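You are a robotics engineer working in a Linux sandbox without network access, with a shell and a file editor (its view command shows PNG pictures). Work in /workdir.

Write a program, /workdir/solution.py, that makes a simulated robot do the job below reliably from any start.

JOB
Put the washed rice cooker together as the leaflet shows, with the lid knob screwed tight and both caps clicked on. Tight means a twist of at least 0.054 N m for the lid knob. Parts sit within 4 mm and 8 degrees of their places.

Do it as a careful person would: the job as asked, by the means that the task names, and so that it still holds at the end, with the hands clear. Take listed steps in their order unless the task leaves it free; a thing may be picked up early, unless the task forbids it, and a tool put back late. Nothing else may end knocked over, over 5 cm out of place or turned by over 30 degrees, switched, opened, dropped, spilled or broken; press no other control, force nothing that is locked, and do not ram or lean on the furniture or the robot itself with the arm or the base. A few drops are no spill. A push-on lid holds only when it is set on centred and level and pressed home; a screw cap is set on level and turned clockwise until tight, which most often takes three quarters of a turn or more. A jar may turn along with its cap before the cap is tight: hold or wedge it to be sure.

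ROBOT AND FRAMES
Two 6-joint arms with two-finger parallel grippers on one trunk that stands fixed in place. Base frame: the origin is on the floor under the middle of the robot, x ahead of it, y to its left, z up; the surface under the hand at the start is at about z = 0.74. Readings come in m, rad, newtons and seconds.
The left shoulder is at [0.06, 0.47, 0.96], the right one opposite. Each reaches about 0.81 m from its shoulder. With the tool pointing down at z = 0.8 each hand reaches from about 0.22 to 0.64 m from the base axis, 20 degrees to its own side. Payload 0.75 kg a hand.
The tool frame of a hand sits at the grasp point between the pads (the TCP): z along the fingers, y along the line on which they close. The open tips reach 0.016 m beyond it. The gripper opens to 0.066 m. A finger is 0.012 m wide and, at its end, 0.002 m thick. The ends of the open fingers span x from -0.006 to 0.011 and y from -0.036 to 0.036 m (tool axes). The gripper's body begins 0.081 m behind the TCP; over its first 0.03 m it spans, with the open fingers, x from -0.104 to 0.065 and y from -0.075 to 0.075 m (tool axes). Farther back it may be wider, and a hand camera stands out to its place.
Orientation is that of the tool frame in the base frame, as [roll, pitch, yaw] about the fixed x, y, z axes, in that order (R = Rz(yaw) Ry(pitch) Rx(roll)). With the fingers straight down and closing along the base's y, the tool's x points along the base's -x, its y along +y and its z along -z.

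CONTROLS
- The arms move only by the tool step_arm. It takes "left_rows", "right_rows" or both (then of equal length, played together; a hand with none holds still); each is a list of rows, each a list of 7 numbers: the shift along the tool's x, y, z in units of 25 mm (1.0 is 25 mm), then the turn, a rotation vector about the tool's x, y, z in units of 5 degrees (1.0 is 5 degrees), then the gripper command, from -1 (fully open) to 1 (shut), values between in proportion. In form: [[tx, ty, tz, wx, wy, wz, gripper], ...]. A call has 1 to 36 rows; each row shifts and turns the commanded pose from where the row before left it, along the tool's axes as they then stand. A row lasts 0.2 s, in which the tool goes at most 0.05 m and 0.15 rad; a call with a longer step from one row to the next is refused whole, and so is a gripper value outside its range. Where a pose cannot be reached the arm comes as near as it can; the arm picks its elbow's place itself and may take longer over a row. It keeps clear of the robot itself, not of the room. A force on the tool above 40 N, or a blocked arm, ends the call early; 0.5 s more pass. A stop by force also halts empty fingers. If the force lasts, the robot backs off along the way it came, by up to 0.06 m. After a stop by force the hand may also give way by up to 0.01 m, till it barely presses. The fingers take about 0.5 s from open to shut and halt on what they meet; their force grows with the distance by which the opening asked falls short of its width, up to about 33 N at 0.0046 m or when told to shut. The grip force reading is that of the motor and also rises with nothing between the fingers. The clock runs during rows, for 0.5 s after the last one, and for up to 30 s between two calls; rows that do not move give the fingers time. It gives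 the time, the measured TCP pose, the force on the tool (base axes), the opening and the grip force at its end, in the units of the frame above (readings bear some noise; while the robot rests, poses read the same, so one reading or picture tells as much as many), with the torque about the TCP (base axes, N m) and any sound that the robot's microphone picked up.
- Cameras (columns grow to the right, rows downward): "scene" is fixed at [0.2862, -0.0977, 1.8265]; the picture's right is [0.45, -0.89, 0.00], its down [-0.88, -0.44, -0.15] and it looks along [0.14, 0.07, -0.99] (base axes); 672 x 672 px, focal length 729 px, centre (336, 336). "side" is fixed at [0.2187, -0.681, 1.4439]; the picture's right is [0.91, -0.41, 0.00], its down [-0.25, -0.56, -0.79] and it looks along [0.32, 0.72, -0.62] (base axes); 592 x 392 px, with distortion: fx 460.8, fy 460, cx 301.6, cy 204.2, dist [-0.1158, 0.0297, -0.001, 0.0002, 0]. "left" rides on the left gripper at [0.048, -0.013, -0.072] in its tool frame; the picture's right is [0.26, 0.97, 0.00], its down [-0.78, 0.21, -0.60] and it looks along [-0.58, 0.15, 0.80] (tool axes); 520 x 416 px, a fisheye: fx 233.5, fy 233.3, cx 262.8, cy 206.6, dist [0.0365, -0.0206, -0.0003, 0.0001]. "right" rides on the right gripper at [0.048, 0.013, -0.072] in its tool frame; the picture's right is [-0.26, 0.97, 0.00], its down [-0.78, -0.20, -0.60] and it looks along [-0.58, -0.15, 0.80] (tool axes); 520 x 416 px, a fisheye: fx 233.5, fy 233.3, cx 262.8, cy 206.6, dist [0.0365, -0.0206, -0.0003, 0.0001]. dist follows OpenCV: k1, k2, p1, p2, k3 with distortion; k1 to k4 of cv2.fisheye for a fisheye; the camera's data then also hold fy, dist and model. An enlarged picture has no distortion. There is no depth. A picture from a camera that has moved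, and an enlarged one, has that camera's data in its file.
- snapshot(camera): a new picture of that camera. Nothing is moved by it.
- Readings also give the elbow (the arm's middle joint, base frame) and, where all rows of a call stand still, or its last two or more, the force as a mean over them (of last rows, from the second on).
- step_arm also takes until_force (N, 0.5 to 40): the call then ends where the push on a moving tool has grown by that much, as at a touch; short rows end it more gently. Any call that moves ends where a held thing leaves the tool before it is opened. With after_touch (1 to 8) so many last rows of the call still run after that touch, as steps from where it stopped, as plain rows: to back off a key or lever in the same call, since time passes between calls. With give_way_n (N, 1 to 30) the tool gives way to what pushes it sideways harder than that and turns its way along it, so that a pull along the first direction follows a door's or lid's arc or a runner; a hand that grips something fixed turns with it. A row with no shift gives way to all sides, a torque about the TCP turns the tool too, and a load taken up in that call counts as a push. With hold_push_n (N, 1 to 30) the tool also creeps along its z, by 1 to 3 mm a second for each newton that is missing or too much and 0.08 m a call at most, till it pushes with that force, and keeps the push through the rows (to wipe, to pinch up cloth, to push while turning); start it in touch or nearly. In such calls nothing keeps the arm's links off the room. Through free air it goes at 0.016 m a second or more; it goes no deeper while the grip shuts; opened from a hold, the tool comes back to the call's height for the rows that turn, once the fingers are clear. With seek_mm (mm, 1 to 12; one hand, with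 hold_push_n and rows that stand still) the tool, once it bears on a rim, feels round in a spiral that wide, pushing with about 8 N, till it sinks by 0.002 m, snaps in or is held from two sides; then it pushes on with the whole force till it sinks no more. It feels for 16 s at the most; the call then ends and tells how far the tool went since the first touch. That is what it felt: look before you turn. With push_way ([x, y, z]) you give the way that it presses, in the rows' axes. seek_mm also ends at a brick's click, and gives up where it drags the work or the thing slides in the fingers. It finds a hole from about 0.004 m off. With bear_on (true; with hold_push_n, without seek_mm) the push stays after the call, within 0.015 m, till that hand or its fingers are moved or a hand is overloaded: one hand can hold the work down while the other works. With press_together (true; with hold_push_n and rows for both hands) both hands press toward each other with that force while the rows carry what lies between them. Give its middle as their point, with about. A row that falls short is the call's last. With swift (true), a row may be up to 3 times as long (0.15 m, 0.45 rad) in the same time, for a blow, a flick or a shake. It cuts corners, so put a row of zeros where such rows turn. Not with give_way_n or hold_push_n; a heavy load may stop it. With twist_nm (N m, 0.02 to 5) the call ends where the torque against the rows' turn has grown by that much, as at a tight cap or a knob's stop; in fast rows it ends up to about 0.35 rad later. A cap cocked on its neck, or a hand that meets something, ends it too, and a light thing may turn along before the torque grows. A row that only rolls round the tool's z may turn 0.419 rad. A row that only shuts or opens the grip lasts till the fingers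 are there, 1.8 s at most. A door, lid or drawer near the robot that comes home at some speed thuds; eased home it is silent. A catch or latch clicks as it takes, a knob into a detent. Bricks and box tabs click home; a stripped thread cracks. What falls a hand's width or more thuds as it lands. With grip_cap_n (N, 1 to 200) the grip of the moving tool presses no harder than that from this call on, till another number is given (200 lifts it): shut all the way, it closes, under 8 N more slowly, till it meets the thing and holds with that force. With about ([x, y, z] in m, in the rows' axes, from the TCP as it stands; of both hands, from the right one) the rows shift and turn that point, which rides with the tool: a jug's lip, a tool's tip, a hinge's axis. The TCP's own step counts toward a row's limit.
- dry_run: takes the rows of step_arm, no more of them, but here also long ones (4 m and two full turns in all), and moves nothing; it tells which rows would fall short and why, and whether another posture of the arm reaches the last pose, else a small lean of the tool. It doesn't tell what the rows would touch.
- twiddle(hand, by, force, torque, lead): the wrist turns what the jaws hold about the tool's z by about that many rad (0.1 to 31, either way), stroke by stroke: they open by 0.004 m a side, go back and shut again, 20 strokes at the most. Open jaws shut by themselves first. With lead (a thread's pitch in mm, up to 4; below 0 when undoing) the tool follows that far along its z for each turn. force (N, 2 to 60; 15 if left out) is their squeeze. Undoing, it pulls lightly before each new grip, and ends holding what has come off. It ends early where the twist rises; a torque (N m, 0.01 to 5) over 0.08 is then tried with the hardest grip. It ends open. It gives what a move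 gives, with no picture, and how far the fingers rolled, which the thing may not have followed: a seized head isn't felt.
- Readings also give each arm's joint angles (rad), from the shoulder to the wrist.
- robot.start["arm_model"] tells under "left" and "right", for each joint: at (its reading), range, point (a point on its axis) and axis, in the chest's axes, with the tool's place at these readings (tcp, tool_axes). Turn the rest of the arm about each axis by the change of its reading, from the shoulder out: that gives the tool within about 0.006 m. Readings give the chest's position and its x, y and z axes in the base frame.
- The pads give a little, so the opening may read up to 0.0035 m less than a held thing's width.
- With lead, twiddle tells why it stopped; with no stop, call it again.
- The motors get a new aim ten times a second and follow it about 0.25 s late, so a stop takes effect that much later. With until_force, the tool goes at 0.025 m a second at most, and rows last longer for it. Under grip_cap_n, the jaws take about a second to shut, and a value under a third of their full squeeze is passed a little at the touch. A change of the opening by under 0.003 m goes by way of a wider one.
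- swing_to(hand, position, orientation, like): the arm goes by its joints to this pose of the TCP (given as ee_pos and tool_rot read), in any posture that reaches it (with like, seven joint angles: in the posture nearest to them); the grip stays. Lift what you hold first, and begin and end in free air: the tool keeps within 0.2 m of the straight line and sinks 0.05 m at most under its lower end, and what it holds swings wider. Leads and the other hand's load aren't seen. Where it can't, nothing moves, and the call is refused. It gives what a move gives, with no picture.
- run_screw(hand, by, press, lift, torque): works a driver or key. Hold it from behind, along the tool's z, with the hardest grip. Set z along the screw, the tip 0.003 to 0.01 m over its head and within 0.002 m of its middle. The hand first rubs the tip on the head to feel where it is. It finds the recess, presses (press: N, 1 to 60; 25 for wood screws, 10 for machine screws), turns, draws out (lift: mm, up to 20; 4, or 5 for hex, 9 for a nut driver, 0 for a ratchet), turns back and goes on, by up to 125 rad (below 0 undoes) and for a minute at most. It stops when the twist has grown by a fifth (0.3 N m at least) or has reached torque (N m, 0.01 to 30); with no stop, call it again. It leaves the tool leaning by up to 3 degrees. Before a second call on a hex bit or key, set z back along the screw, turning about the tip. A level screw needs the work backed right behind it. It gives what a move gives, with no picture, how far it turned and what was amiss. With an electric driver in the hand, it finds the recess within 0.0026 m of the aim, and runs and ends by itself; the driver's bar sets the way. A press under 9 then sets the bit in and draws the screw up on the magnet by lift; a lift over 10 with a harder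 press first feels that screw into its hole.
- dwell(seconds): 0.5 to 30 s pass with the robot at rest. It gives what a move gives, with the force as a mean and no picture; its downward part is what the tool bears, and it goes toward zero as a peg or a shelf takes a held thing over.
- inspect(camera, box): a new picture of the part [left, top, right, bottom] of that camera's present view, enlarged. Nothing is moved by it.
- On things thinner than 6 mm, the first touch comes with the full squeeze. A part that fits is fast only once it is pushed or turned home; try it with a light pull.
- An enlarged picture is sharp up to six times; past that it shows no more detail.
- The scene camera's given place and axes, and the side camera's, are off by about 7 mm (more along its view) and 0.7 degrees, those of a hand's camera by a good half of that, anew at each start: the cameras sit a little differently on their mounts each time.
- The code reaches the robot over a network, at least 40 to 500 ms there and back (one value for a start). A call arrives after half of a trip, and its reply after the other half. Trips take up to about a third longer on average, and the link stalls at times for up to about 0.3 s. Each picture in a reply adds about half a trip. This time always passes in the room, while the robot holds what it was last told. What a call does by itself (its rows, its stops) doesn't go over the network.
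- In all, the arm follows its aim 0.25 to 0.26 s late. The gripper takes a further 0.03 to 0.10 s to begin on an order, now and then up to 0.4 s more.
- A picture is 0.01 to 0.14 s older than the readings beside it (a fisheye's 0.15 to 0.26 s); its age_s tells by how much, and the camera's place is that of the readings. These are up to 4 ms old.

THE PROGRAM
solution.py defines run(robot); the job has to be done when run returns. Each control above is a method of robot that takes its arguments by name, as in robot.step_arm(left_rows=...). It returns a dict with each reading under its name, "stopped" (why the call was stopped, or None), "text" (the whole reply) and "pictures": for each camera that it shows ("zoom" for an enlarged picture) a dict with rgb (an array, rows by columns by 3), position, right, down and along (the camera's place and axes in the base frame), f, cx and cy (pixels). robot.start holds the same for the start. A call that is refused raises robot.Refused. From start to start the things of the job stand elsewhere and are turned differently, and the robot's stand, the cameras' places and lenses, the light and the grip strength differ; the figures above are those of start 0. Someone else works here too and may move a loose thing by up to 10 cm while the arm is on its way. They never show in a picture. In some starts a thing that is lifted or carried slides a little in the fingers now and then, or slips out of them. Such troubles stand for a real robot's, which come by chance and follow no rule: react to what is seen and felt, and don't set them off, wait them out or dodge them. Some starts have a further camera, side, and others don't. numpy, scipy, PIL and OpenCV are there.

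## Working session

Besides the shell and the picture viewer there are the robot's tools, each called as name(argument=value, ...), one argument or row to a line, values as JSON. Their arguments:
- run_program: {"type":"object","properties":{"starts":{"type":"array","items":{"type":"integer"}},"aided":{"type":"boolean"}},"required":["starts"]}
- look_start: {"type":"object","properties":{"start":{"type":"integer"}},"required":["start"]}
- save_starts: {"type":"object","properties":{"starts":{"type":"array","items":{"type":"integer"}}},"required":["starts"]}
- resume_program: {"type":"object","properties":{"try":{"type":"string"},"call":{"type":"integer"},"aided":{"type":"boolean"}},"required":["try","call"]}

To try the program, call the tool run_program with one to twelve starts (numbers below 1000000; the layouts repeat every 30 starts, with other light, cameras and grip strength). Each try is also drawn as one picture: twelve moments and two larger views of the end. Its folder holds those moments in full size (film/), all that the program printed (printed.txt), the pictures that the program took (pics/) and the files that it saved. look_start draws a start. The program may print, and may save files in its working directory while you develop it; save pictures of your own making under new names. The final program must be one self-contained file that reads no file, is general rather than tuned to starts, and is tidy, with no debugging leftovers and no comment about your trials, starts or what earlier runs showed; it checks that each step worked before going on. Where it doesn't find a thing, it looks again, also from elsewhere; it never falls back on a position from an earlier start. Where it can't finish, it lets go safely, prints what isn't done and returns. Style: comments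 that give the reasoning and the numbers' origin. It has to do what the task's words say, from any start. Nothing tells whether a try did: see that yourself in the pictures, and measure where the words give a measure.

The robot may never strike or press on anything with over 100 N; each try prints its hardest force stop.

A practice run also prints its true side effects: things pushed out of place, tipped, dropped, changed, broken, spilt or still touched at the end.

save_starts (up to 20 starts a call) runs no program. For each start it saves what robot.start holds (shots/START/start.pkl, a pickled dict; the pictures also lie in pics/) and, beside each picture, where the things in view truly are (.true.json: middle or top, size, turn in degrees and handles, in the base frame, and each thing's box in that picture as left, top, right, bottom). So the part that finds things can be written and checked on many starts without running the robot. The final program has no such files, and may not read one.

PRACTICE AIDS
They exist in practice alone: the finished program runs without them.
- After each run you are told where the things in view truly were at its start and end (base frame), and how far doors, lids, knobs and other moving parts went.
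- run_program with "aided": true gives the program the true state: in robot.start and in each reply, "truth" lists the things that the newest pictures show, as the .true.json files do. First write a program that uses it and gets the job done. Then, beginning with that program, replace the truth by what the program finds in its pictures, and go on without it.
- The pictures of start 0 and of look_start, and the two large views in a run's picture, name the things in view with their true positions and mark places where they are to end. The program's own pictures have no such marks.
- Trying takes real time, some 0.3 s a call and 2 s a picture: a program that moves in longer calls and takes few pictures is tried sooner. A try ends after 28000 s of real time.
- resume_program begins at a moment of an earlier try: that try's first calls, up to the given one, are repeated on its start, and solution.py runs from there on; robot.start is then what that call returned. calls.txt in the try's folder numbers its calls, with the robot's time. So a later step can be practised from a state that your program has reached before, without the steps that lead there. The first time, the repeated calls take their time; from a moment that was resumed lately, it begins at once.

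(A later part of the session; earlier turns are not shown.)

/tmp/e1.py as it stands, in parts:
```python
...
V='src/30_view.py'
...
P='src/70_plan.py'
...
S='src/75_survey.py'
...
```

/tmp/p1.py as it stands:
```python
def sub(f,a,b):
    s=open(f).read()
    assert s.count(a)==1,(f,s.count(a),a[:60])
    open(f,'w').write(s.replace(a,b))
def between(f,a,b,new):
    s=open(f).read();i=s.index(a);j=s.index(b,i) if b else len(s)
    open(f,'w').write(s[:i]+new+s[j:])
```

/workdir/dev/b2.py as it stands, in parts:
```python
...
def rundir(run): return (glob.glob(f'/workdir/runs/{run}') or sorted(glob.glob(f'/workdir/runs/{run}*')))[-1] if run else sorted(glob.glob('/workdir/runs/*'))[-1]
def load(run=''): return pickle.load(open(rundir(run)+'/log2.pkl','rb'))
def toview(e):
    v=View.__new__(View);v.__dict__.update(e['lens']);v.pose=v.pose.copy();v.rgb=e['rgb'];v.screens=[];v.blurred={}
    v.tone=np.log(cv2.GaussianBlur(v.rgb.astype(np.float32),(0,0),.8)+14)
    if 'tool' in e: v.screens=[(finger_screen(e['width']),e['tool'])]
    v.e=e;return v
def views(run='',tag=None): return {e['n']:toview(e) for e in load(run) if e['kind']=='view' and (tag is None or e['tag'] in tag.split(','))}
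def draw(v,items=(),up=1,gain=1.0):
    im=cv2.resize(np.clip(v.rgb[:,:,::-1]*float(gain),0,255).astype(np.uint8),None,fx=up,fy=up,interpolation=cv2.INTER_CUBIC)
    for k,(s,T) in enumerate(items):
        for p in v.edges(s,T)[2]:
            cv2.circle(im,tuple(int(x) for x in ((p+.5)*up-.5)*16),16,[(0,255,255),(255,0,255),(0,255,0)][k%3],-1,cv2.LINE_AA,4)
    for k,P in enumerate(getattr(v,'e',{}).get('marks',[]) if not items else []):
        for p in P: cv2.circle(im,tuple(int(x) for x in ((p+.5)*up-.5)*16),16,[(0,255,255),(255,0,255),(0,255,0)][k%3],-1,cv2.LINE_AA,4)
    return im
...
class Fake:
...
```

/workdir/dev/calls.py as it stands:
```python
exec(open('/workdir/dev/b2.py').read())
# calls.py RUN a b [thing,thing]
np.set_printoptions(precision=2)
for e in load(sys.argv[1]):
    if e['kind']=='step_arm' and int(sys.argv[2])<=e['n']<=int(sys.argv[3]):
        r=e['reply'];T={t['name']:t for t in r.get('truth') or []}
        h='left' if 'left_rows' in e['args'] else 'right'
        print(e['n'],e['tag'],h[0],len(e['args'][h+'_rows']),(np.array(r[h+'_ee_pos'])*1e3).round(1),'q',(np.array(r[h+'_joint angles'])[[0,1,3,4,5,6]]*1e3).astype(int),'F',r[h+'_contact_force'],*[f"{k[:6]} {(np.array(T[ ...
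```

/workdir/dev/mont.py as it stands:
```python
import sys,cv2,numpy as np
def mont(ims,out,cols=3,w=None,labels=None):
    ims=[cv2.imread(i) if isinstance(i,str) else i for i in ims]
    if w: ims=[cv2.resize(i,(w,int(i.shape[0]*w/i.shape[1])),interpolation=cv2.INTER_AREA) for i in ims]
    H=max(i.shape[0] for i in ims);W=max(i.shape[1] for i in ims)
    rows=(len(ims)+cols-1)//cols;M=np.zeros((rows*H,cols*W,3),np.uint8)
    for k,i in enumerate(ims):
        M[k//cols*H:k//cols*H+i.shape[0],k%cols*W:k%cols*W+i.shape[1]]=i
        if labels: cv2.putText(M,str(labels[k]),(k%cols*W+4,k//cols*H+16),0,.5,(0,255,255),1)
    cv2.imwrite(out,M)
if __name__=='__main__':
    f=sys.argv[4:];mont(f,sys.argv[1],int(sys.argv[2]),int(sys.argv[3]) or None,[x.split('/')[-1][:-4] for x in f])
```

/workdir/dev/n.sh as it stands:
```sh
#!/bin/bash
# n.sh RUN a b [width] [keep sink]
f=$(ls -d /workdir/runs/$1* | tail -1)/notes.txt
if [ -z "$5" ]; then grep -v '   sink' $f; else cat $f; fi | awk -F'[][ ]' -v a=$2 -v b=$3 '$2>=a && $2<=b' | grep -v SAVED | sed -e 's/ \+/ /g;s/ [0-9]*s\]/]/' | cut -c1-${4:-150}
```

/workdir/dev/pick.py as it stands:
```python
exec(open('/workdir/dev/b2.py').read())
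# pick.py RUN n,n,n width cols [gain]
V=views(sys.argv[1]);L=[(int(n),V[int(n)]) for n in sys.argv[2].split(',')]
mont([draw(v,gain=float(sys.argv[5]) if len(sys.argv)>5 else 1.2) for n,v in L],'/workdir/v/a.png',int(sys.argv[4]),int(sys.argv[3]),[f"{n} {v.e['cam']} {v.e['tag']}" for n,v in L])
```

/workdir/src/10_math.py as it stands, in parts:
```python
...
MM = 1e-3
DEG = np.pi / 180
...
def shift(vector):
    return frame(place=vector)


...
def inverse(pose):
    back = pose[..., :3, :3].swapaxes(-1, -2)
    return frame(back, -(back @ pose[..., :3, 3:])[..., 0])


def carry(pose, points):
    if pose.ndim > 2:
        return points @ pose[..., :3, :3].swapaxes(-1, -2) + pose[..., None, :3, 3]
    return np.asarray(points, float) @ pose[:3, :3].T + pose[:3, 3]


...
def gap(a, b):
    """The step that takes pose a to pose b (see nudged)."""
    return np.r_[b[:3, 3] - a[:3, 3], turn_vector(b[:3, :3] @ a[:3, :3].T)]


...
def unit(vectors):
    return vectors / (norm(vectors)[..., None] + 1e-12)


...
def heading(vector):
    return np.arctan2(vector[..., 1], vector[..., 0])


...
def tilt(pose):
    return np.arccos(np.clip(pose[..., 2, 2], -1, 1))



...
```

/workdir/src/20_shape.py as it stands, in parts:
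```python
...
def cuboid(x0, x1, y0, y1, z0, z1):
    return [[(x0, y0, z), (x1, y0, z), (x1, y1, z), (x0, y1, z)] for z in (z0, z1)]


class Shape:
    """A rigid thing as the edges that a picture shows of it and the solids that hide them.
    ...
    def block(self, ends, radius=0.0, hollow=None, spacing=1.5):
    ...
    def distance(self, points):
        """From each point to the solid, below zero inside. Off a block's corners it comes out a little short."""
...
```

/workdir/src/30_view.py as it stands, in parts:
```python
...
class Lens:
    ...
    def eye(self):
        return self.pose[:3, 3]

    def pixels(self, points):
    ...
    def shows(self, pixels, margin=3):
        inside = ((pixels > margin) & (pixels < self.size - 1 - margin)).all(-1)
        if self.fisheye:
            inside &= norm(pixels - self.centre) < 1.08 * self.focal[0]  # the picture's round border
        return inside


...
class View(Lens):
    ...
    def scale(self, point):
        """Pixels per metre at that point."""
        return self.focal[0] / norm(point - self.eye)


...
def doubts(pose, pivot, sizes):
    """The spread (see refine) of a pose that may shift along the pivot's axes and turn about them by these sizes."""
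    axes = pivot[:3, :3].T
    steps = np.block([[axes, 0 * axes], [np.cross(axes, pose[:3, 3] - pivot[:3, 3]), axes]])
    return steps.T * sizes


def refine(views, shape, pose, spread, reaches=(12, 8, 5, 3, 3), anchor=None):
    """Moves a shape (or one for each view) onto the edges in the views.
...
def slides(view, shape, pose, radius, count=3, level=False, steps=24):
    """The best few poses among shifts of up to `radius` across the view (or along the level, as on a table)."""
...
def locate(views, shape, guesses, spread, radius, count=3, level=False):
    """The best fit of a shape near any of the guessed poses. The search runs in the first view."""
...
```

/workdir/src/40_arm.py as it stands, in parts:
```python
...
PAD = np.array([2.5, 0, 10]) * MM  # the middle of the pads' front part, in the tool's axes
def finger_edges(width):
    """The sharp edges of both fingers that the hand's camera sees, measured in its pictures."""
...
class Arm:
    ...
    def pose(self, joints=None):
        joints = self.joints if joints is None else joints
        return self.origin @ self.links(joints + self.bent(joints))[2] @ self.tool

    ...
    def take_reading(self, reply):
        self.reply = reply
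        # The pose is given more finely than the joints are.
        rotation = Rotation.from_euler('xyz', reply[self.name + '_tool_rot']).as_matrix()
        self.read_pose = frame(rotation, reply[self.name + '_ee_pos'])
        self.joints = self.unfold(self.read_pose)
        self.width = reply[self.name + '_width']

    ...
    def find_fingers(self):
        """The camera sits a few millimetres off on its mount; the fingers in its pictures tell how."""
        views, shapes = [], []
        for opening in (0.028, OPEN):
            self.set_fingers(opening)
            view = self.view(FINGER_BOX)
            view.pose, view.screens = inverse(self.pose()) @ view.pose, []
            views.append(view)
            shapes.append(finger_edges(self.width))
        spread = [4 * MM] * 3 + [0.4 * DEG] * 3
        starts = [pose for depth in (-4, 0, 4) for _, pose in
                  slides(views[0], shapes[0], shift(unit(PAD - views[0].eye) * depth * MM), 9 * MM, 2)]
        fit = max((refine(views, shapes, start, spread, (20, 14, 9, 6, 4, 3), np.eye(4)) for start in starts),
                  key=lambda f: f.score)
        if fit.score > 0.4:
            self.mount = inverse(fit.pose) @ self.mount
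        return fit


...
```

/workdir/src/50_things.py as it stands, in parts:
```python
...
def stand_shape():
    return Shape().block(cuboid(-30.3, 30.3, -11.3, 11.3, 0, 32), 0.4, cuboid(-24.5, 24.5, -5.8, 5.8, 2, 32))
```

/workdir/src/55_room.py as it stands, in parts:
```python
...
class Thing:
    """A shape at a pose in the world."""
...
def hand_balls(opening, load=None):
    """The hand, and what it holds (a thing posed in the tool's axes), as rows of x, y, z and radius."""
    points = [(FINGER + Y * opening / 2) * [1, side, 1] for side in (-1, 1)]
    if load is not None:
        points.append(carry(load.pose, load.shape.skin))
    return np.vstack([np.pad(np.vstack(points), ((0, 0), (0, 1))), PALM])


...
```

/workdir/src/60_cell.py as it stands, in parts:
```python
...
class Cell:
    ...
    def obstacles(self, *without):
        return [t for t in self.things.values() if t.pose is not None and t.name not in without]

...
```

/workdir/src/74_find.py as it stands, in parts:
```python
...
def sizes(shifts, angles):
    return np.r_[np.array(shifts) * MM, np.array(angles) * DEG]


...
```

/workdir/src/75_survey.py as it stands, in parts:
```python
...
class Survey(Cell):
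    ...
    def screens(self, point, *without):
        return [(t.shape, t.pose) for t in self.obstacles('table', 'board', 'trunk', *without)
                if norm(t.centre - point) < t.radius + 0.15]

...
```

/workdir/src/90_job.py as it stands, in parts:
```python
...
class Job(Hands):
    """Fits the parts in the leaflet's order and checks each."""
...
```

View /workdir/v/a.png

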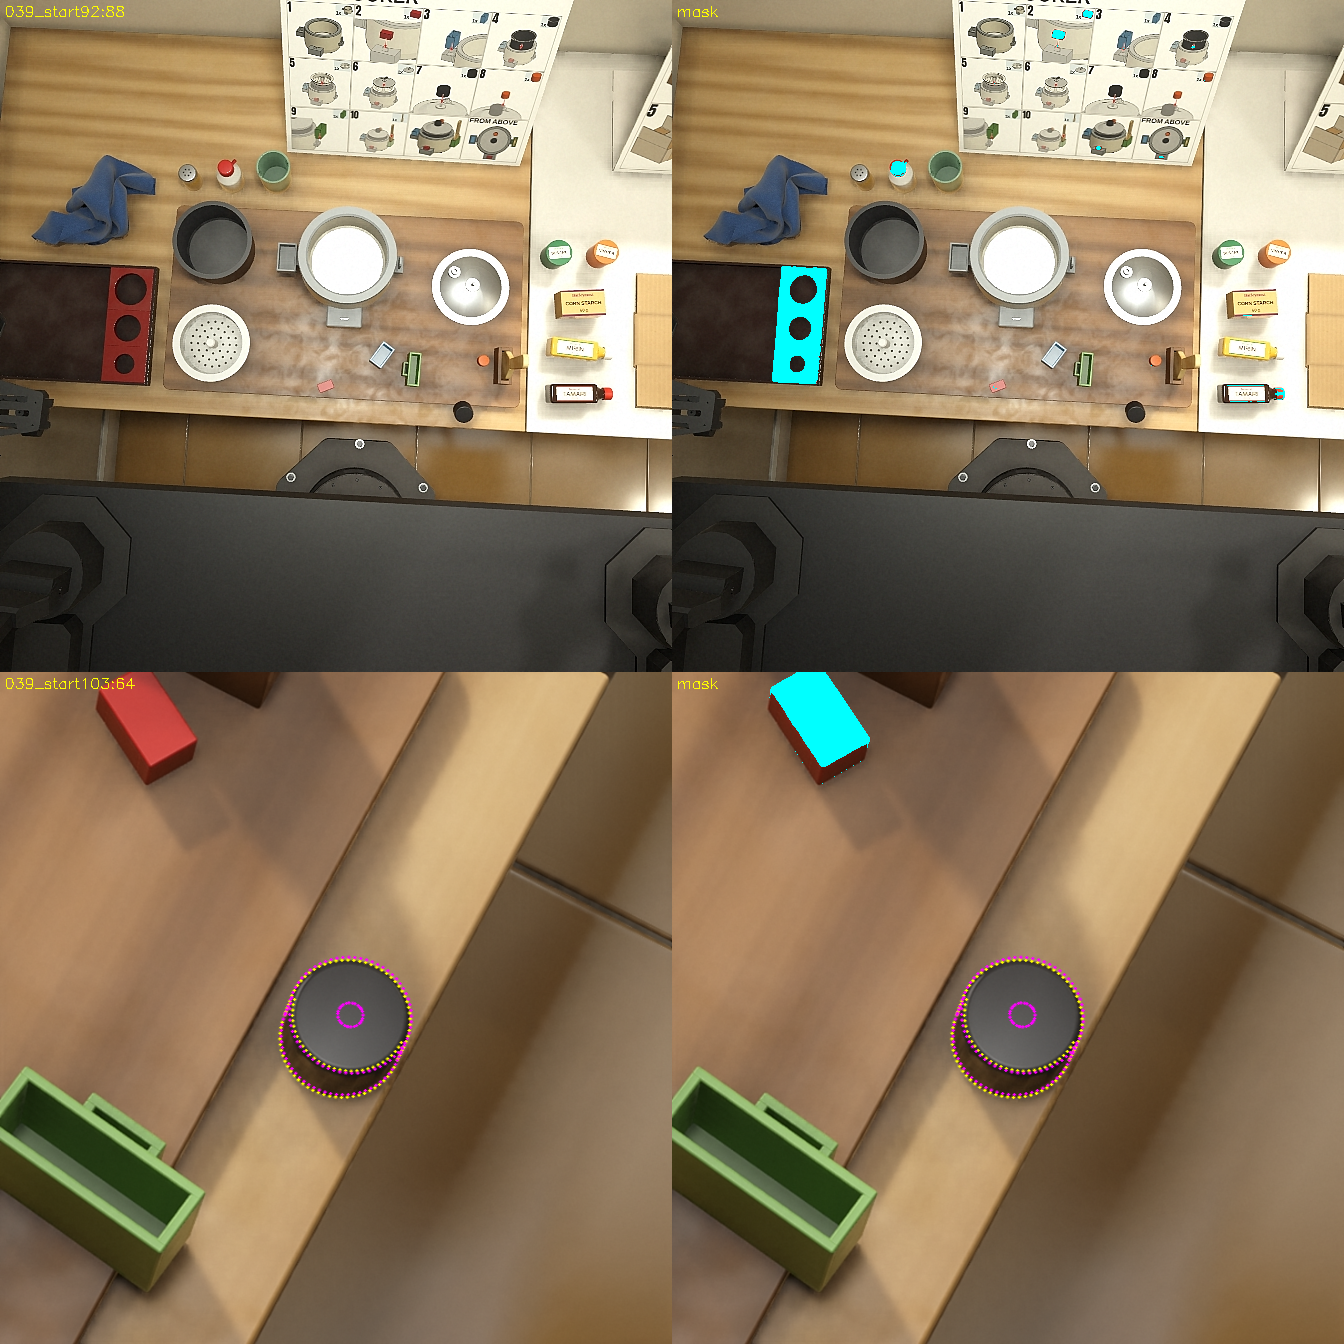

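```bash
cd /workdir; dev/n.sh 039_start103 73 90;  python3 dev/calls.py 039_start103 74 84 'switch cap,rice paddle' | cut -c1-200; grep -h ' hole ' runs/03[5-9]*/notes.txt | awk '{print $4,$5,$NF}' | awk '$3>0.08' | sort | uniq -c | tr '\n' ';'; ulimit -v 3000000; python3 dev/pick.py 039_start103 68,75 600 2 1.4
```

```text
[73] check switch cap 0.58 [ 0. 0.2 0. -1.2 -0. -1.1]
[73] ===== switch cap Rw26:30@-120>60@0
[75] look switch cap 0.71 100 [-1.3 -1.9 -0.3 0.7 -2.1 0.2]
[84] TROUBLE something is in the way
[88] cooker 0.58 [ 0.1 0.1 -0. -0. -0. -0. ]
[90] search switch cap [-166. -244. 8.8] 0.73
[90] hole switch cap [-0. -0. -1.] sight 0.93 dark 0.00
[90] hole switch cap [-0.5 -0.9 0. ] sight 0.25 dark 0.05
74 pick r 18 [ 410.8 -185.5  803.3] q [ 737  935 1037 -126 1710 -274] F [1.6, 1.6, 2.9] switch [ 399 -188  757] y-30 t0 rice p [ 406 -222  824] y-90 t1 
76 pick r 5 [ 406.4 -186.3  781.2] q [ 742  974 1044 -126 1679 -264] F [-0.2, 1.1, 2.5] switch [ 399 -188  757] y-30 t0 rice p [ 406 -222  824] y-90 t1 
77 pick r 4 [ 405.9 -184.4  771. ] q [ 747  981 1061 -127 1639 -264] F [1.3, 1.5, 2.1] switch [ 399 -188  757] y-30 t0 rice p [ 406 -222  824] y-90 t1 
78 pick r 3 [ 405.3 -184.8  767.7] q [ 747  988 1061 -129 1635 -260] F [-4.3, -5.9, 4.3] switch [ 399 -188  757] y-30 t0 rice p [ 406 -222  824] y-90 t1 
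79 pick r 3 [ 405.4 -184.8  767.6] q [ 747  986 1063 -129 1632 -260] F [4.6, 4.4, 12.2] switch [ 399 -188  757] y-30 t0 rice p [ 406 -222  824] y-90 t1 
80 pick r 3 [ 405.4 -184.8  767.6] q [ 747  981 1072 -127 1623 -260] F [2.5, 1.9, 14.8] switch [ 399 -188  757] y-30 t0 rice p [ 406 -222  824] y-90 t1 
81 pick r 3 [ 406.4 -184.2  767.6] q [ 747  979 1073 -127 1618 -264] F [1.1, 1.2, 18.0] switch [ 399 -188  757] y-30 t0 rice p [ 406 -222  824] y-90 t1 
82 pick r 3 [ 407.2 -183.7  767.5] q [ 745  976 1079 -124 1607 -262] F [-0.5, -0.1, 20.3] switch [ 399 -188  757] y-30 t0 rice p [ 406 -222  824] y-90 t1 
83 pick r 3 [ 407.2 -183.8  767.5] q [ 745  972 1082 -126 1602 -262] F [-0.6, 0.0, 22.4] switch [ 399 -188  757] y-30 t0 rice p [ 406 -222  824] y-90 t1 
84 pick r 4 [ 406.3 -183.9  770.6] q [ 745  979 1065 -126 1630 -253] F [-8.2, -7.7, 2.6] switch [ 399 -188  757] y-30 t0 rice p [ 406 -222  824] y-90 t1 
      2 switch cap 0.18;      1 switch cap 0.20;      1 switch cap 0.22;      1 switch cap 0.23;      1 switch cap 0.37;      1 switch cap 0.90;      1 switch cap 0.92;      1 switch cap 0.94;      1 switch cap 0.95;      1 switch cap 0.96;      1 switch cap 1.14;
```

View /workdir/v/a.png

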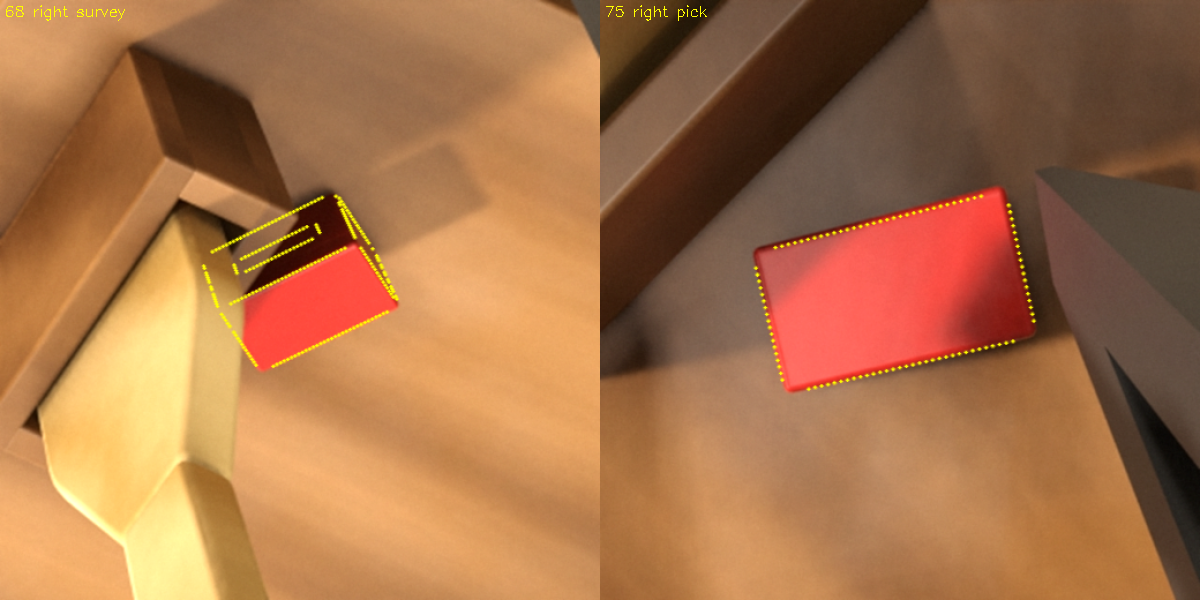

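```bash
cd /workdir; cat >> dev/b2.py <<'E'
def job(run,name):
    d=pickle.load(open(rundir(run)+'/'+name+'.pkl','rb'));c=Job(Fake(d['start']))
    for o,x in zip([c]+c.arms,d['objs']): o.__dict__.update(x)
    c.scene_lens.pose=c.scene_fix@c.scene_given
    c.things['stand']=Thing('stand',stand_shape());c.things['trunk']=Thing('trunk', Shape().block(cuboid(-200, 195, -700, 700, 500, 820), spacing=0))
    for k,p in d['things'].items():
        if k in c.things: c.things[k].pose=p
    for p in c.parts: p.lies_flat=d.get('flat',{}).get(p.name,True)
    return c
E
cat > dev/near.py <<'E'
exec(open('/workdir/dev/b2.py').read())
# near.py RUN state n,n : model clearance of the hand at these calls
c=job(sys.argv[1],sys.argv[2]);ns=[int(n) for n in sys.argv[3].split(',')]
for e in load(sys.argv[1]):
    if e['kind']=='step_arm' and e['n'] in ns:
        a=c.arms['right_rows' in e['args']];a.take_reading(e['reply']);T=a.pose();B=hand_balls(a.width);P=carry(T,B[:,:3])
        s=f"{e['n']} pad {carry(T,PAD)*1e3} w{a.width*1e3:.0f} lean {180-tilt(T)/DEG:.0f} Fz {e['reply'][a.name+'_contact_force'][2]}"
        for t in c.obstacles():
            d=t.shape.distance(carry(inverse(t.pose),P))-B[:,3]
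            if d.min()<0.006: s+=f" | {t.name} {d.min()*1e3:.1f} at {B[d.argmin(),:3]*1e3}"
        print(s)
E
ulimit -v 3000000; dev/n.sh 039_start103 90 175 | grep -E '=====|TROUBLE'; python3 dev/near.py 039_start103 s1 77,78,82,98,99,100,116,117,118,135,136,152,153
```

```text
[92] ===== switch cap Rw26:30@-120>30@89 Lw26:15@-90>15@0
[105] TROUBLE something is in the way
[113] ===== switch cap Rw26:30@-120>30@90 Lw26:15@-90>15@0
[126] TROUBLE something is in the way
[134] ===== switch cap Rw15:29@-30>30@29 Lw26:15@-60>15@0
[145] TROUBLE something is in the way
[153] ===== switch cap Rw26:30@-120>60@0
[164] TROUBLE something is in the way
[169] ===== drip cup Lw40:9@-158>15@-89
77 pad [-167.  -241.7   17.6] w42 lean 30 Fz 2.1 | stand 3.1 at [  7.3 -23.1  16. ]
78 pad [-167.6 -242.1   14.3] w42 lean 30 Fz 4.3 | stand 2.7 at [  7.3 -23.1  16. ]
82 pad [-165.7 -241.    14. ] w42 lean 29 Fz 20.3 | stand 3.1 at [ 14.1 -33.6  -7. ]
98 pad [-168.6 -243.6   14.1] w42 lean 30 Fz 10.9 | stand 1.3 at [  7.3 -23.1  16. ]
99 pad [-168.6 -243.5   14.1] w42 lean 30 Fz 12.6 | stand 1.4 at [  7.3 -23.1  16. ]
100 pad [-168.6 -243.5   14.1] w42 lean 30 Fz 15.8 | paddle 6.0 at [ 50. -14. -76.] | stand 1.4 at [ 12.2 -31.1  -2. ]
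116 pad [-167.3 -241.6   30.9] w42 lean 30 Fz 1.1 | stand 3.3 at [  7.3 -23.1  16. ]
117 pad [-168.4 -242.9   21. ] w42 lean 30 Fz 2.6 | stand 2.1 at [  7.3 -23.1  16. ]
118 pad [-168.4 -243.1   15.6] w42 lean 30 Fz 1.6 | stand 1.9 at [  7.3 -23.1  16. ]
135 pad [-173.5 -238.3   48.4] w24 lean 30 Fz 2.4
152 pad [-324.2 -451.3  243.2] w66 lean 20 Fz 1.9
```

```bash
cd /workdir; cat > dev/t_stand.py <<'E'
exec(open('/workdir/dev/b2.py').read())
c=job('039_start103','s1');V=views('039_start103');S=c.things['stand'];print(S.pose[:3,3]*1e3,heading(S.pose[:3,0])/DEG)
ims=[];T=[]
for n,v in V.items():
    if n<175 and not v.fisheye and v.shows(v.pixels(S.centre),60) and v.scale(S.centre)>2500:
        p=v.pixels(S.centre);r=int(v.scale(S.centre)*.055);im=draw(v,[(S.shape,S.pose)],gain=1.8)
        x,y=int(p[0]),int(p[1]);im=cv2.copyMakeBorder(im,r,r,r,r,0)[y:y+2*r,x:x+2*r];ims.append(im);T.append(f"{n} {v.e['cam']}")
print(T);k=[0,len(ims)//3,2*len(ims)//3,len(ims)-1]
sel=[i for i,t in enumerate(T) if 'scene' not in t][:3]+[0]
mont([ims[i] for i in sel],'/workdir/v/a.png',4,480,[T[i] for i in sel])
E
ulimit -v 3000000; python3 dev/t_stand.py
```

```text
[-160.1 -274.     0. ] -179.90690035367976
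['49 scene', '66 scene', '68 right', '73 scene', '90 scene', '92 right', '111 scene', '113 right', '132 scene', '134 right', '151 scene', '153 right']
```

View /workdir/v/a.png

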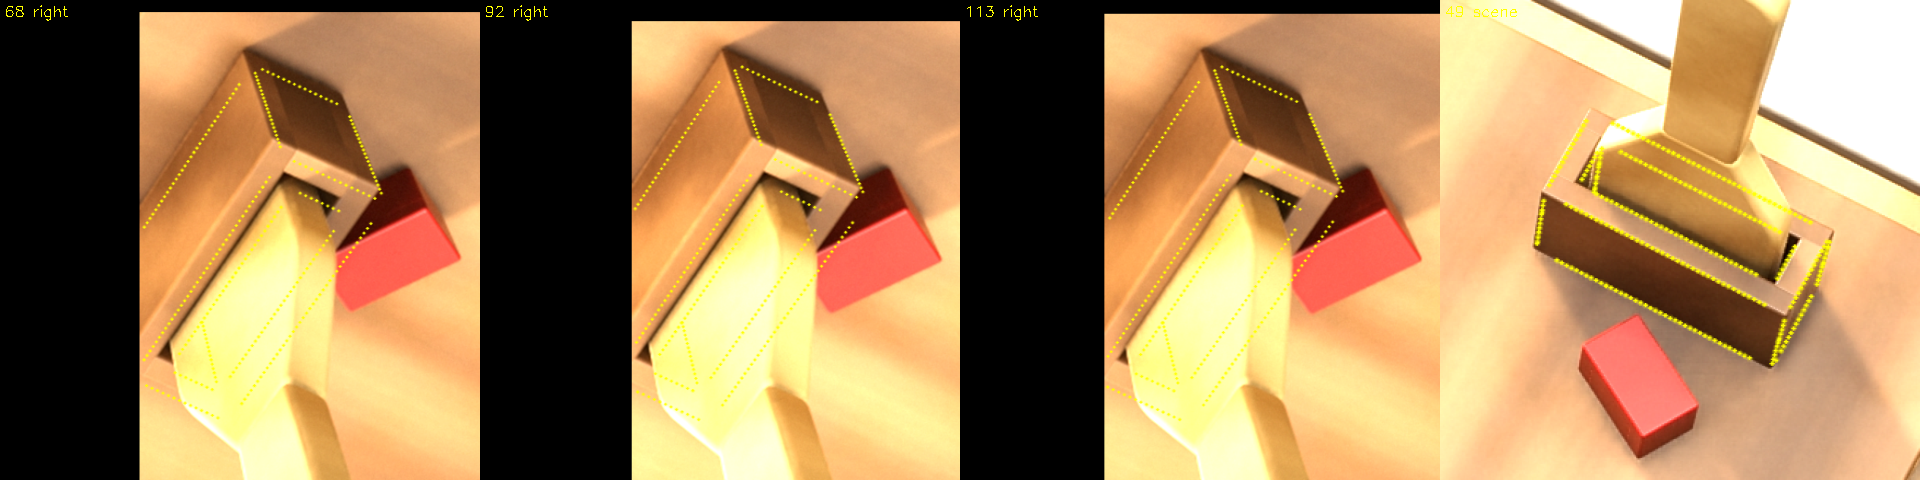

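```bash
cd /workdir; dev/n.sh 039_start103 1 46 200 | tail -24; cat > dev/t_z.py <<'E'
exec(open('/workdir/dev/b2.py').read())
c=job('039_start103','s1');V=views('039_start103');S=c.things['stand'];P=c.things['switch cap']
print(P.pose)
for n in (68,75,94,115,136,155):
    if n not in V: continue
    v=V[n]
    for t in (S,P):
        v.screens=v.screens[:1]+[(o.shape,o.pose) for o in (S,c.things['paddle']) if o is not t]
        f=locate([v],t.shape,[t.pose],doubts(t.pose,shift(t.centre),sizes([8,8,8],[.3,.3,3])),.006)
        print(n,t.name,round(f.score,2),f.count,gap(t.pose,f.pose)*1e3)
E
ulimit -v 3000000; python3 dev/t_z.py
```

```text
[4] find cooker 0.49 [571.9 59.3 762.3 -1. -6.6 10.3]
[9] left fingers 0.7491758582378744 [ 1.4 -6.8 6.4 5.2 -5.8 -2.2] 47
[11] left look [ 0.6 0.3 1.4 0. 0.9 -0. ] (np.float64(0.48), array([ 2.1, -18.7, 11.3, -59. , -6.6, 69.4]))
[14] left look [ 1.1 0.8 0.8 -0.8 1.5 1.6] (np.float64(0.44), array([ 1.7, -5.6, 5.9, -14.7, -24.3, -18.3]))
[17] left look [0.2 0.8 0.8 0.7 1.5 1.2] (np.float64(0.47), array([ 0.4, 0.3, -1. , 0.9, 5.3, -0.1]))
[20] left look [ 0.3 0.4 1.6 1. 0.9 -1.9] (np.float64(0.46), array([-1.2, -0.9, -0. , 0.2, 1.5, -4.2]))
[23] left look [ 1. 0.2 1.8 -1. 0.7 1.2] (np.float64(0.42), array([-0.1, -0.9, 0.8, -1.1, 1.5, 1.3]))
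[23] [ -7.5 -0.1 0.7 -2.6 38.8 -81.2 1.3 -1.3 1.6 9.4 1.7 -1.1 0.8 -0.7 -0.4 0.9 -0.3 0.2 -0.2 1. 3. ]
[23] [[-0.2 0.1 -0.2 0.4 -2.4 1.5]
[29] right fingers 0.40656078766693043 [ 3.2 3.4 -6. -1.1 1.4 -4.1] 24
[31] right look [ 0.8 0.6 0.9 0. 1.1 -0. ] (np.float64(0.45), array([ -5.8, -8.1, -8.7, -4.9, 28.9, -12.7]))
[34] right look [ 0.8 0.4 1.4 -0.1 0.6 2.8] (np.float64(0.43), array([-1.8, -4.2, -4. , -6.4, -1.1, -6.3]))
[38] right look [ 1.1 0.7 1. -0.6 1.1 -2.6] (np.float64(0.44), array([-0.3, -3.3, -2. , -2.2, 1. , -4.1]))
[41] right look [ 0.4 0.6 1.2 0.8 0.9 -1.7] (np.float64(0.42), array([-2.3, 1.6, 0.5, -3.6, 2.7, -0. ]))
[44] right look [ 1.1 0.5 1.5 -0.9 0.7 1. ] (np.float64(0.43), array([-0.8, 0.1, 0.2, 0.5, 5.7, 3. ]))
[44] [ 15.6 5.1 -1.8 -18.7 -32.9 3. -17.1 0.3 5.7 3.4 -0.4 2.2 0.4 1.7 0.9 3.4 1.2 -3.8 1. 1.6 0.2]
[44] [[-0.1 -0.7 -0.3 2.3 -2. -0.2]
[[-0.  -0.9  0.5 -0.2]
 [-0.   0.5  0.9 -0.2]
 [-1.  -0.  -0.   0. ]
 [ 0.   0.   0.   1. ]]
68 stand 0.4 201 [-6.1 -7.1  6.3  0.9  3.4  6.2]
68 switch cap 0.57 125 [-9.3 -9.4 14.3 -0.6 -7.3 -8.3]
75 stand 0.62 62 [-0.3 -0.3  6.4 -0.3  0.  -1. ]
75 switch cap 0.71 100 [-0.8  0.2  1.   0.2 -1.3 -1.8]
94 stand 0.64 68 [-4.9 -0.2  5.8  0.4 -0.   1.2]
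94 switch cap 0.77 123 [-0.8 -0.3 -0.2  2.5  4.4  2.8]
115 stand 0.66 65 [-1.2 -0.5  4.6  1.3  0.   1.3]
115 switch cap 0.77 126 [-0.6 -0.3 -0.3  0.8  1.8  3.2]
136 stand 0.64 59 [ 0.5 -0.3  8.6  2.4 -0.   3.3]
136 switch cap 0.5 177 [ 0.3  0.7  1.1  4.1 -2.  -9. ]
155 stand 0.77 55 [-1.3 -0.7  4.1  0.8 -0.   0.1]
155 switch cap 0.77 125 [-0.3 -0.5 -0.4  0.4  0.9  1.8]
```

```bash
cd /workdir; grep -H ' fingers 0' runs/03[3-9]*/notes.txt | awk '{print substr($1,6,12),$3,substr($5,1,4)}' | tr '\n' ';'; cat > dev/t_fing.py <<'E'
exec(open('/workdir/dev/b2.py').read())
run=sys.argv[1];V=views(run);ims=[]
c=job(run,'s1');a=c.arms[sys.argv[2]=='right']
L=[v for n,v in V.items() if v.e['cam']==sys.argv[2]][:2]
for v in L:
    v.pose=a.mount@inverse(v.e['tool'])@v.pose;v.screens=[]
    ims.append(draw(v,[(finger_edges(v.e['width']),np.eye(4))],gain=2.0))
mont(ims,'/workdir/v/a.png',2,800,['a','b'])
E
ulimit -v 3000000; python3 dev/t_fing.py 039_start103 right
```

```text
037_start60/ left 0.84;037_start60/ right 0.69;037_start62/ left 0.79;037_start62/ right 0.77;037_start64/ left 0.81;037_start64/ right 0.74;037_start66/ left 0.80;037_start66/ right 0.72;039_start101 left 0.78;039_start101 right 0.76;039_start103 left 0.74;039_start103 right 0.40;039_start91/ left 0.81;039_start91/ right 0.74;039_start92/ left 0.80;039_start92/ right 0.78;039_start93/ left 0.78;039_start93/ right 0.73;039_start97/ left 0.80;039_start97/ right 0.75;039_start98/ left 0.84;039_start98/ right 0.72;039_start99/ left 0.81;039_start99/ right 0.75;
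```

View /workdir/v/a.png

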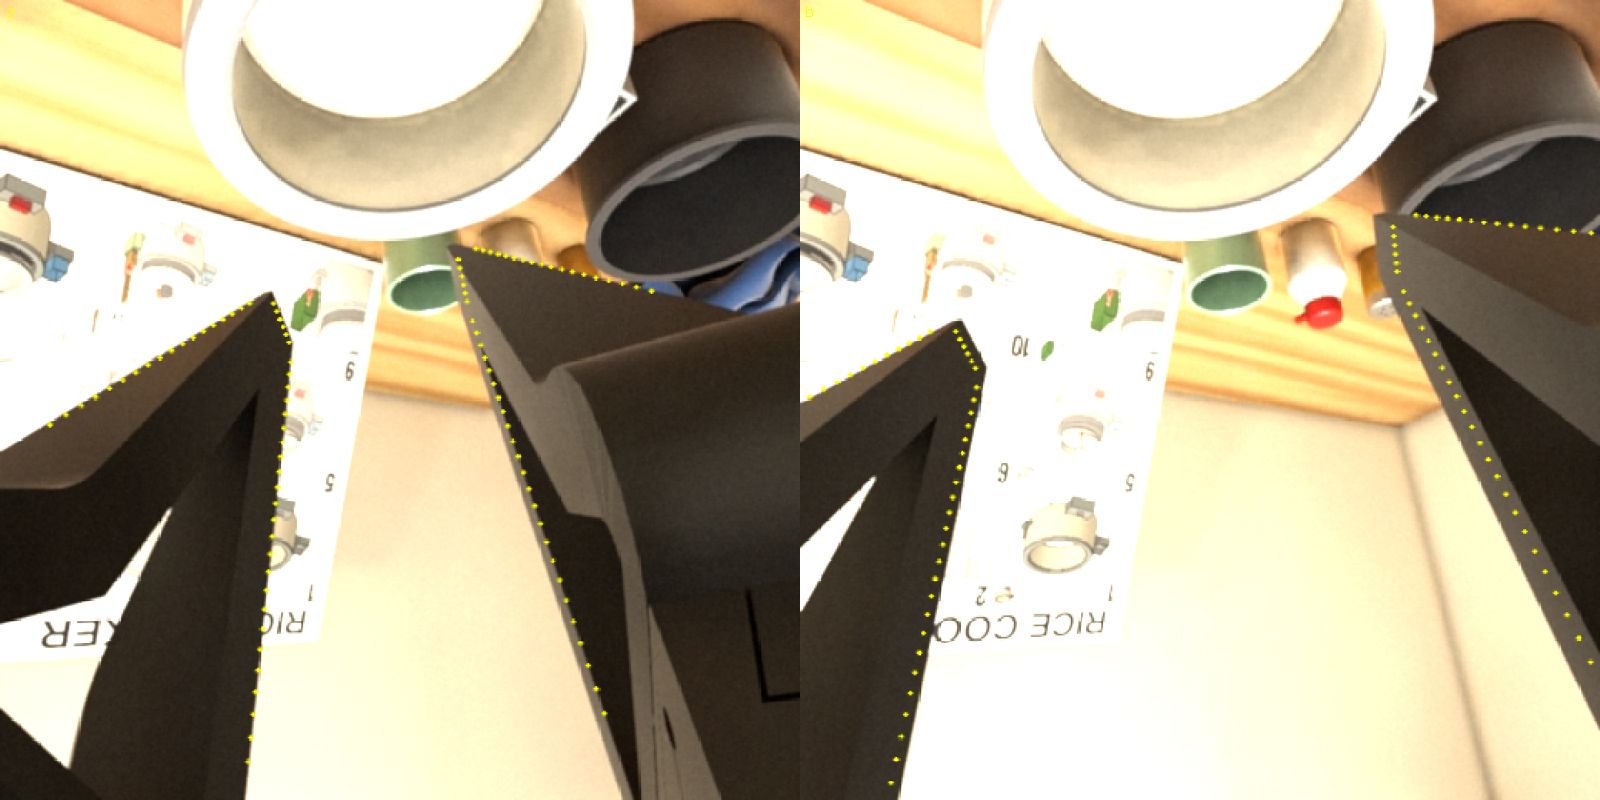

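```bash
cd /workdir; cat > dev/t_fing2.py <<'E'
exec(open('/workdir/dev/b2.py').read())
for run in sys.argv[1:]:
  LOGS=[e for e in load(run) if e['kind']=='view']
  for side in('left','right'):
    views_=[toview(e) for e in [e for e in LOGS if e['cam']==side][:2]];shapes=[]
    for v in views_: v.pose=inverse(v.e['tool'])@v.pose;v.screens=[];shapes.append(finger_edges(v.e['width']))
    spread=[4*MM]*3+[0.4*DEG]*3;out=[];t=time.time()
    for depth in range(-12,13,3):
        starts=[pose for _,pose in slides(views_[0],shapes[0],shift(unit(PAD-views_[0].eye)*depth*MM),12*MM,2)]
        f=max((refine(views_,shapes,s,spread,(20,14,9,6,4,3),np.eye(4)) for s in starts),key=lambda f:f.score);out.append(f)
    f=max(out,key=lambda f:f.score)
    print(run,side,np.array([o.score*100 for o in out]).astype(int),gap(np.eye(4),inverse(f.pose))*1e3,'%.1fs'%(time.time()-t))
E
ulimit -v 3000000; python3 dev/t_fing2.py 039_start103 039_start101 039_start91 039_start92 039_start93 039_start98 037_start60
```

```text
039_start103 left [74 74 74 74 74 74 74 74 74] [ 1.4 -6.8  6.4  5.2 -5.8 -2.2] 0.7s
039_start103 right [38 38 40 40 37 37 70 70 70] [  5.3   5.  -12.3   0.4   1.1   5.3] 0.6s
039_start101 left [78 78 78 78 78 78 78 78 78] [-5.  -0.4  1.9 -5.3 -7.9  0.7] 0.6s
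039_start101 right [39 76 76 76 76 76 76 76 76] [ 1.1  1.8 -2.8 -2.1 -0.   9.6] 0.5s
039_start91 left [40 40 81 81 81 81 81 81 81] [-1.6  1.3 -7.5 -0.8 -7.4 -6.2] 0.5s
039_start91 right [74 74 74 74 74 74 74 74 74] [ 0.1 -2.2 -3.6 -1.7 -4.1  2.7] 0.5s
039_start92 left [80 80 80 80 80 80 80 80 80] [-5.1  2.5  0.3  0.2 -1.7 -6.5] 0.5s
039_start92 right [78 78 78 78 78 78 78 78 78] [-4.4  0.1  3.8 -4.4 -2.4  6.2] 0.6s
039_start93 left [78 78 78 78 78 78 78 78 78] [-2.5 -2.7  5.7  5.9  2.6 -6.6] 0.5s
039_start93 right [57 73 73 73 73 73 73 73 73] [-0.7  2.  -2.4 -3.6 -0.1 -0.1] 0.6s
039_start98 left [84 84 84 84 84 84 84 84 84] [-4.5  4.5 -0.1  2.3 -0.5 -1.7] 0.6s
039_start98 right [72 72 72 72 72 72 72 72 72] [-2.1  3.1  1.1  1.6 -0.2 -2.1] 0.5s
037_start60 left [84 84 84 84 84 84 84 84 84] [ 2.  -1.8 -2.5 -2.8  1.5 -5.2] 0.6s
037_start60 right [69 69 69 70 69 69 69 69 69] [-2.7 -6.4  2.6 -0.6  2.9  5.4] 0.6s
```

```bash
cd /workdir; cat > /tmp/e3.py <<'E'
exec(open('/tmp/p1.py').read())
A='src/40_arm.py'
sub(A,"spread = [4 * MM] * 3 + [0.4 * DEG] * 3","spread = [6 * MM] * 3 + [0.4 * DEG] * 3")
sub(A,"for depth in (-4, 0, 4) for","for depth in range(-16, 17, 4) for")
sub(A,"depth * MM), 9 * MM, 2)]","depth * MM), 14 * MM, 2)]")
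E
python3 /tmp/e3.py; dev/n.sh 039_start99 70 135 130 | awk '/=====/{p=1} p' | awk '/FIT switch/{print;exit} 1'; dev/n.sh 039_start101 70 175 130 | awk '/=====/{p=1} p' | awk '/FIT switch/{print;exit} 1'
```

```text
[71] ===== switch cap Rw26:37@169>37@0
[73] look switch cap 0.76 143 [-0.4 1.4 -1.4 2.2 13.2 2.9]
[78] pick miss [-0.9 -0.4 -0.6 -1.7 6.3 2.1]
[80] shut pad [-103.5 -254.8 9. ] w 25.5 gf 20 F [-0. 0.1 0.6] M [ 5. -7. -9.]
[81] lifted pad [-103. -253.9 40. ] w 25.5 gf 20 F [11.9 5.3 -3.6] M [ 1. -21. -5.]
[87] held 0.79 126 0.85 120 [ 0.5 -0.3 0.2 0.1 38.5 -3. ]
[87] base cooker 0.41 441 [ 1.2 1.1 0.4 -1.4 0.7 -0.1]
[87] room [ 0. 0. -0.] free 4.6 elbow 0.58
[94] peck 0 [0. 0.] hover [ -0.6 0.1 -10. -4.7 2.6 -1.8]
[99] held 0.86 121 0.86 121 [-0. -0.1 0. 2.9 1.6 1.9]
[100] >> None heard: snap
[100] open pad [-96.2 0.9 54. ] w 41.7 gf 0 F [-3.4 -5.9 0.2] M [ 13. -11. 12.]
[102] look switch cap 0.86 142 [-0.1 -0.5 0. -8.3 12. 0.4]
[102] FIT switch cap True {'switch cap'}
[71] ===== switch cap Lw26:15@-145>15@0
[73] look switch cap 0.64 165 [-0.3 0.1 -0.6 -0.8 1.2 -5.9]
[78] pick miss [-0.1 -0.4 -0.9 1.3 10.3 1.9]
[79] shut pad [-249.4 2.1 -0.7] w 25.3 gf 31 F [ 0.6 -1. 2.7] M [-3. -9. 5.]
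[80] lifted pad [-249. 3.7 29.7] w 25.3 gf 31 F [-0.7 0.9 -3.5] M [-17. -7. 5.]
[86] held 0.64 157 0.64 156 [-0.6 0.2 0.4 -2.6 28.6 8.5]
[86] base cooker 0.38 519 [-0.3 0.2 -0.8 -0.3 -0.5 -2.7]
[86] room [0.3 0.3 0.3] free 5.0 elbow 0.99
[92] peck 0 [0. 0.] hover [ 0.1 -0.4 -10.6 -1.8 -2.3 0.7]
[100] held 0.57 152 0.58 162 [ 0.3 -0.3 -0.4 19.3 11.8 4.6]
[101] >> None heard: snap
[101] open pad [-95.4 0.6 53.9] w 42.5 gf 0 F [-2.4 2.8 0.8] M [ -9. -13. -6.]
[103] look switch cap 0.58 192 [ -0.1 -0.2 1. -15.3 -40.7 9.8]
[103] FIT switch cap True {'switch cap'}
```

```bash
cd /workdir; dev/n.sh 039_start99 94 100 130 1| grep sink; python3 dev/calls.py 039_start99 93 104 'switch cap' | cut -c1-190;  dev/n.sh 039_start101 92 100 130 1| grep sink; python3 dev/calls.py 039_start101 92 104 'switch cap' | cut -c1-190; for r in 91 97 93; do grep -E 'snap|truth switch|truth vent' runs/039_start$r/notes.txt | cut -c1-100; done; grep -E 'snap|truth vent' runs/039_start{99,101,92,98,103}/notes.txt | cut -c1-130
```

```text
[95] sink [ 0.6 -0.7 -7.8 -8.8 2.3 -0.7] balk 1.3 Fz 1.7
[96] sink [ 0.4 0. -1.5 -4.6 0.5 -9.9] balk 0.0 Fz 0.1
[97] sink [ 0.4 0.1 0.1 -3.9 2.4 -13.4] balk 0.9 Fz 1.7
93 put r 3 [462.9  50.5 821.3] q [ 1065  1164   534  -569  1189 -1960] F [0.5, 2.5, 1.2] switch [470  53 813] y-90 t2 
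94 put r 3 [462.9  50.6 820.8] q [ 1065  1164   536  -567  1187 -1958] F [3.2, 6.0, 0.5] switch [470  53 813] y-90 t3 
95 put r 3 [461.7  51.4 818.6] q [ 1066  1164   543  -567  1180 -1951] F [2.3, 4.3, 1.7] switch [468  54 811] y-90 t3 
96 put r 3 [462.   50.6 812.4] q [ 1065  1164   564  -571  1159 -1951] F [5.0, 9.0, 0.1] switch [469  53 804] y-90 t3 
97 put r 3 [461.9  50.5 810.7] q [ 1065  1164   571  -574  1152 -1950] F [4.4, 9.2, 1.7] switch [469  53 803] y-89 t3 
100 put r 2 [462.   50.7 809.8] q [ 1065  1164   574  -574  1148 -1951] F [-5.8, -9.4, 0.1] switch [469  54 803] y-89 t0 snap
101 put r 9 [462.2  49.9 851.2] q [ 1063  1124   511  -548  1241 -2007] F [-0.6, 0.1, -4.3] switch [469  54 803] y-89 t0 
103 check r 28 [ 297.5 -451.9 1055.7] q [  61 -400 1984   19 1557   65] F [2.3, 0.3, 2.6] switch [469  54 803] y-89 t0 
[93] sink [-1.1 2.3 -9.7 12.5 5.5 -0.7] balk 2.7 Fz 1.3
[94] sink [-0.7 1.6 -8.1 9.6 5.5 -0.7] balk 1.9 Fz 5.3
[95] sink [ 0. -0.8 -3.9 3.9 5.9 2.9] balk 0.0 Fz 2.1
[96] sink [ 0.1 -0.7 -1.5 9.6 7.9 2.1] balk 1.1 Fz 1.4
[97] sink [-0.6 0.4 -0.8 14.4 11.9 3.3] balk 3.0 Fz 4.4
92 put l 3 [473.7  55.1 825.4] q [ 876  860 1033 -297 1096  956] F [-4.7, 7.4, -0.1] switch [468  55 812] y-90 t2 
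93 put l 3 [474.7  52.6 824.5] q [ 876  860 1037 -297 1075  963] F [3.5, -3.4, 1.3] switch [470  52 811] y-90 t2 
94 put l 3 [474.3  53.3 822.9] q [ 876  860 1044 -298 1072  963] F [4.4, -6.5, 5.3] switch [469  53 810] y-90 t2 
95 put l 3 [473.6  55.5 818.7] q [ 876  860 1059 -304 1061  965] F [3.8, -6.7, 2.1] switch [468  55 806] y-90 t2 
96 put l 3 [473.5  55.5 816.3] q [ 876  860 1068 -304 1047  969] F [1.1, 0.8, 1.4] switch [468  55 803] y-90 t2 
97 put l 3 [474.   54.5 815.6] q [ 876  860 1072 -305 1037  970] F [1.3, -1.3, 4.4] switch [469  54 803] y-90 t2 
98 put l 3 [473.8  54.6 815.5] q [ 874  860 1072 -302 1038  969] F [-0.7, 2.0, 2.7] switch [469  54 802] y-90 t2 
101 put l 2 [472.6  55.1 815.1] q [ 874  860 1070 -297 1044  967] F [-3.3, 4.2, 0.5] switch [469  54 803] y-90 t0 snap
102 put l 9 [472.2  58.6 851.4] q [ 873  805 1049 -286 1124  935] F [-1.4, 0.6, -4.0] switch [469  54 803] y-90 t0 
104 check l 17 [ 296.5  452.5 1057.6] q [  72 -405 1983    3 1562   73] F [1.6, 0.0, 3.6] switch [469  54 803] y-90 t0 
[112 191s]    >> None heard: snap
[113 194s]    truth switch cap switch ca [469.  55. 801.] y-92.0 t0; rice cook [551.  65. 802.] y-91
[509 941s]    >> None heard: snap
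[557 1036s]    truth vent cap vent cap [605.  55. 901.] y-29.0 t0; rice cook [551.  65. 802.] y-91.0
[111 204s]    >> None heard: snap
[112 208s]    truth switch cap switch ca [469.  54. 801.] y88.0 t0; rice cook [551.  65. 802.] y-90.
[579 1094s]    >> None heard: snap
[695 1380s]    truth vent cap vent cap [606.  56. 900.] y-173.0 t0; rice cook [552.  65. 802.] y-90.
[376 496s]    >> None heard: snap
[377 499s]    truth switch cap switch ca [414. 114. 801.] y-97.0 t0; rice cook [497. 116. 802.] y-96
[733 1042s]    >> None heard: snap
[736 1047s]    truth vent cap vent cap [549.  98. 900.] y132.0 t0; rice cook [497. 116. 802.] y-95.0
runs/039_start99/notes.txt:[100 190s]    >> None heard: snap
runs/039_start99/notes.txt:[729 1266s]    >> None heard: snap
runs/039_start99/notes.txt:[778 1358s]    truth vent cap vent cap [604.  54. 900.] y151.0 t0; rice cook [551.  65. 802.] y-90.0 t0
runs/039_start101/notes.txt:[101 180s]    >> None heard: snap
runs/039_start101/notes.txt:[612 969s]    >> None heard: snap
runs/039_start101/notes.txt:[641 1024s]    truth vent cap vent cap [604.  55. 900.] y75.0 t0; rice cook [551.  65. 802.] y-89.0 t0
runs/039_start92/notes.txt:[598 1087s]    >> None heard: snap
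runs/039_start92/notes.txt:[632 1206s]    truth vent cap vent cap [604.  54. 900.] y150.0 t0; rice cook [552.  65. 802.] y-90.0 t0
runs/039_start98/notes.txt:[1292 2487s]    >> None heard: snap
runs/039_start98/notes.txt:[1335 2593s]    truth vent cap vent cap [658.   7. 900.] y-115.0 t0; rice cook [605.  15. 802.] y-90.0 
runs/039_start103/notes.txt:[657 1215s]    >> None heard: snap
runs/039_start103/notes.txt:[691 1299s]    truth vent cap vent cap [605.  54. 900.] y-64.0 t0; rice cook [552.  65. 802.] y-90.0 t
```

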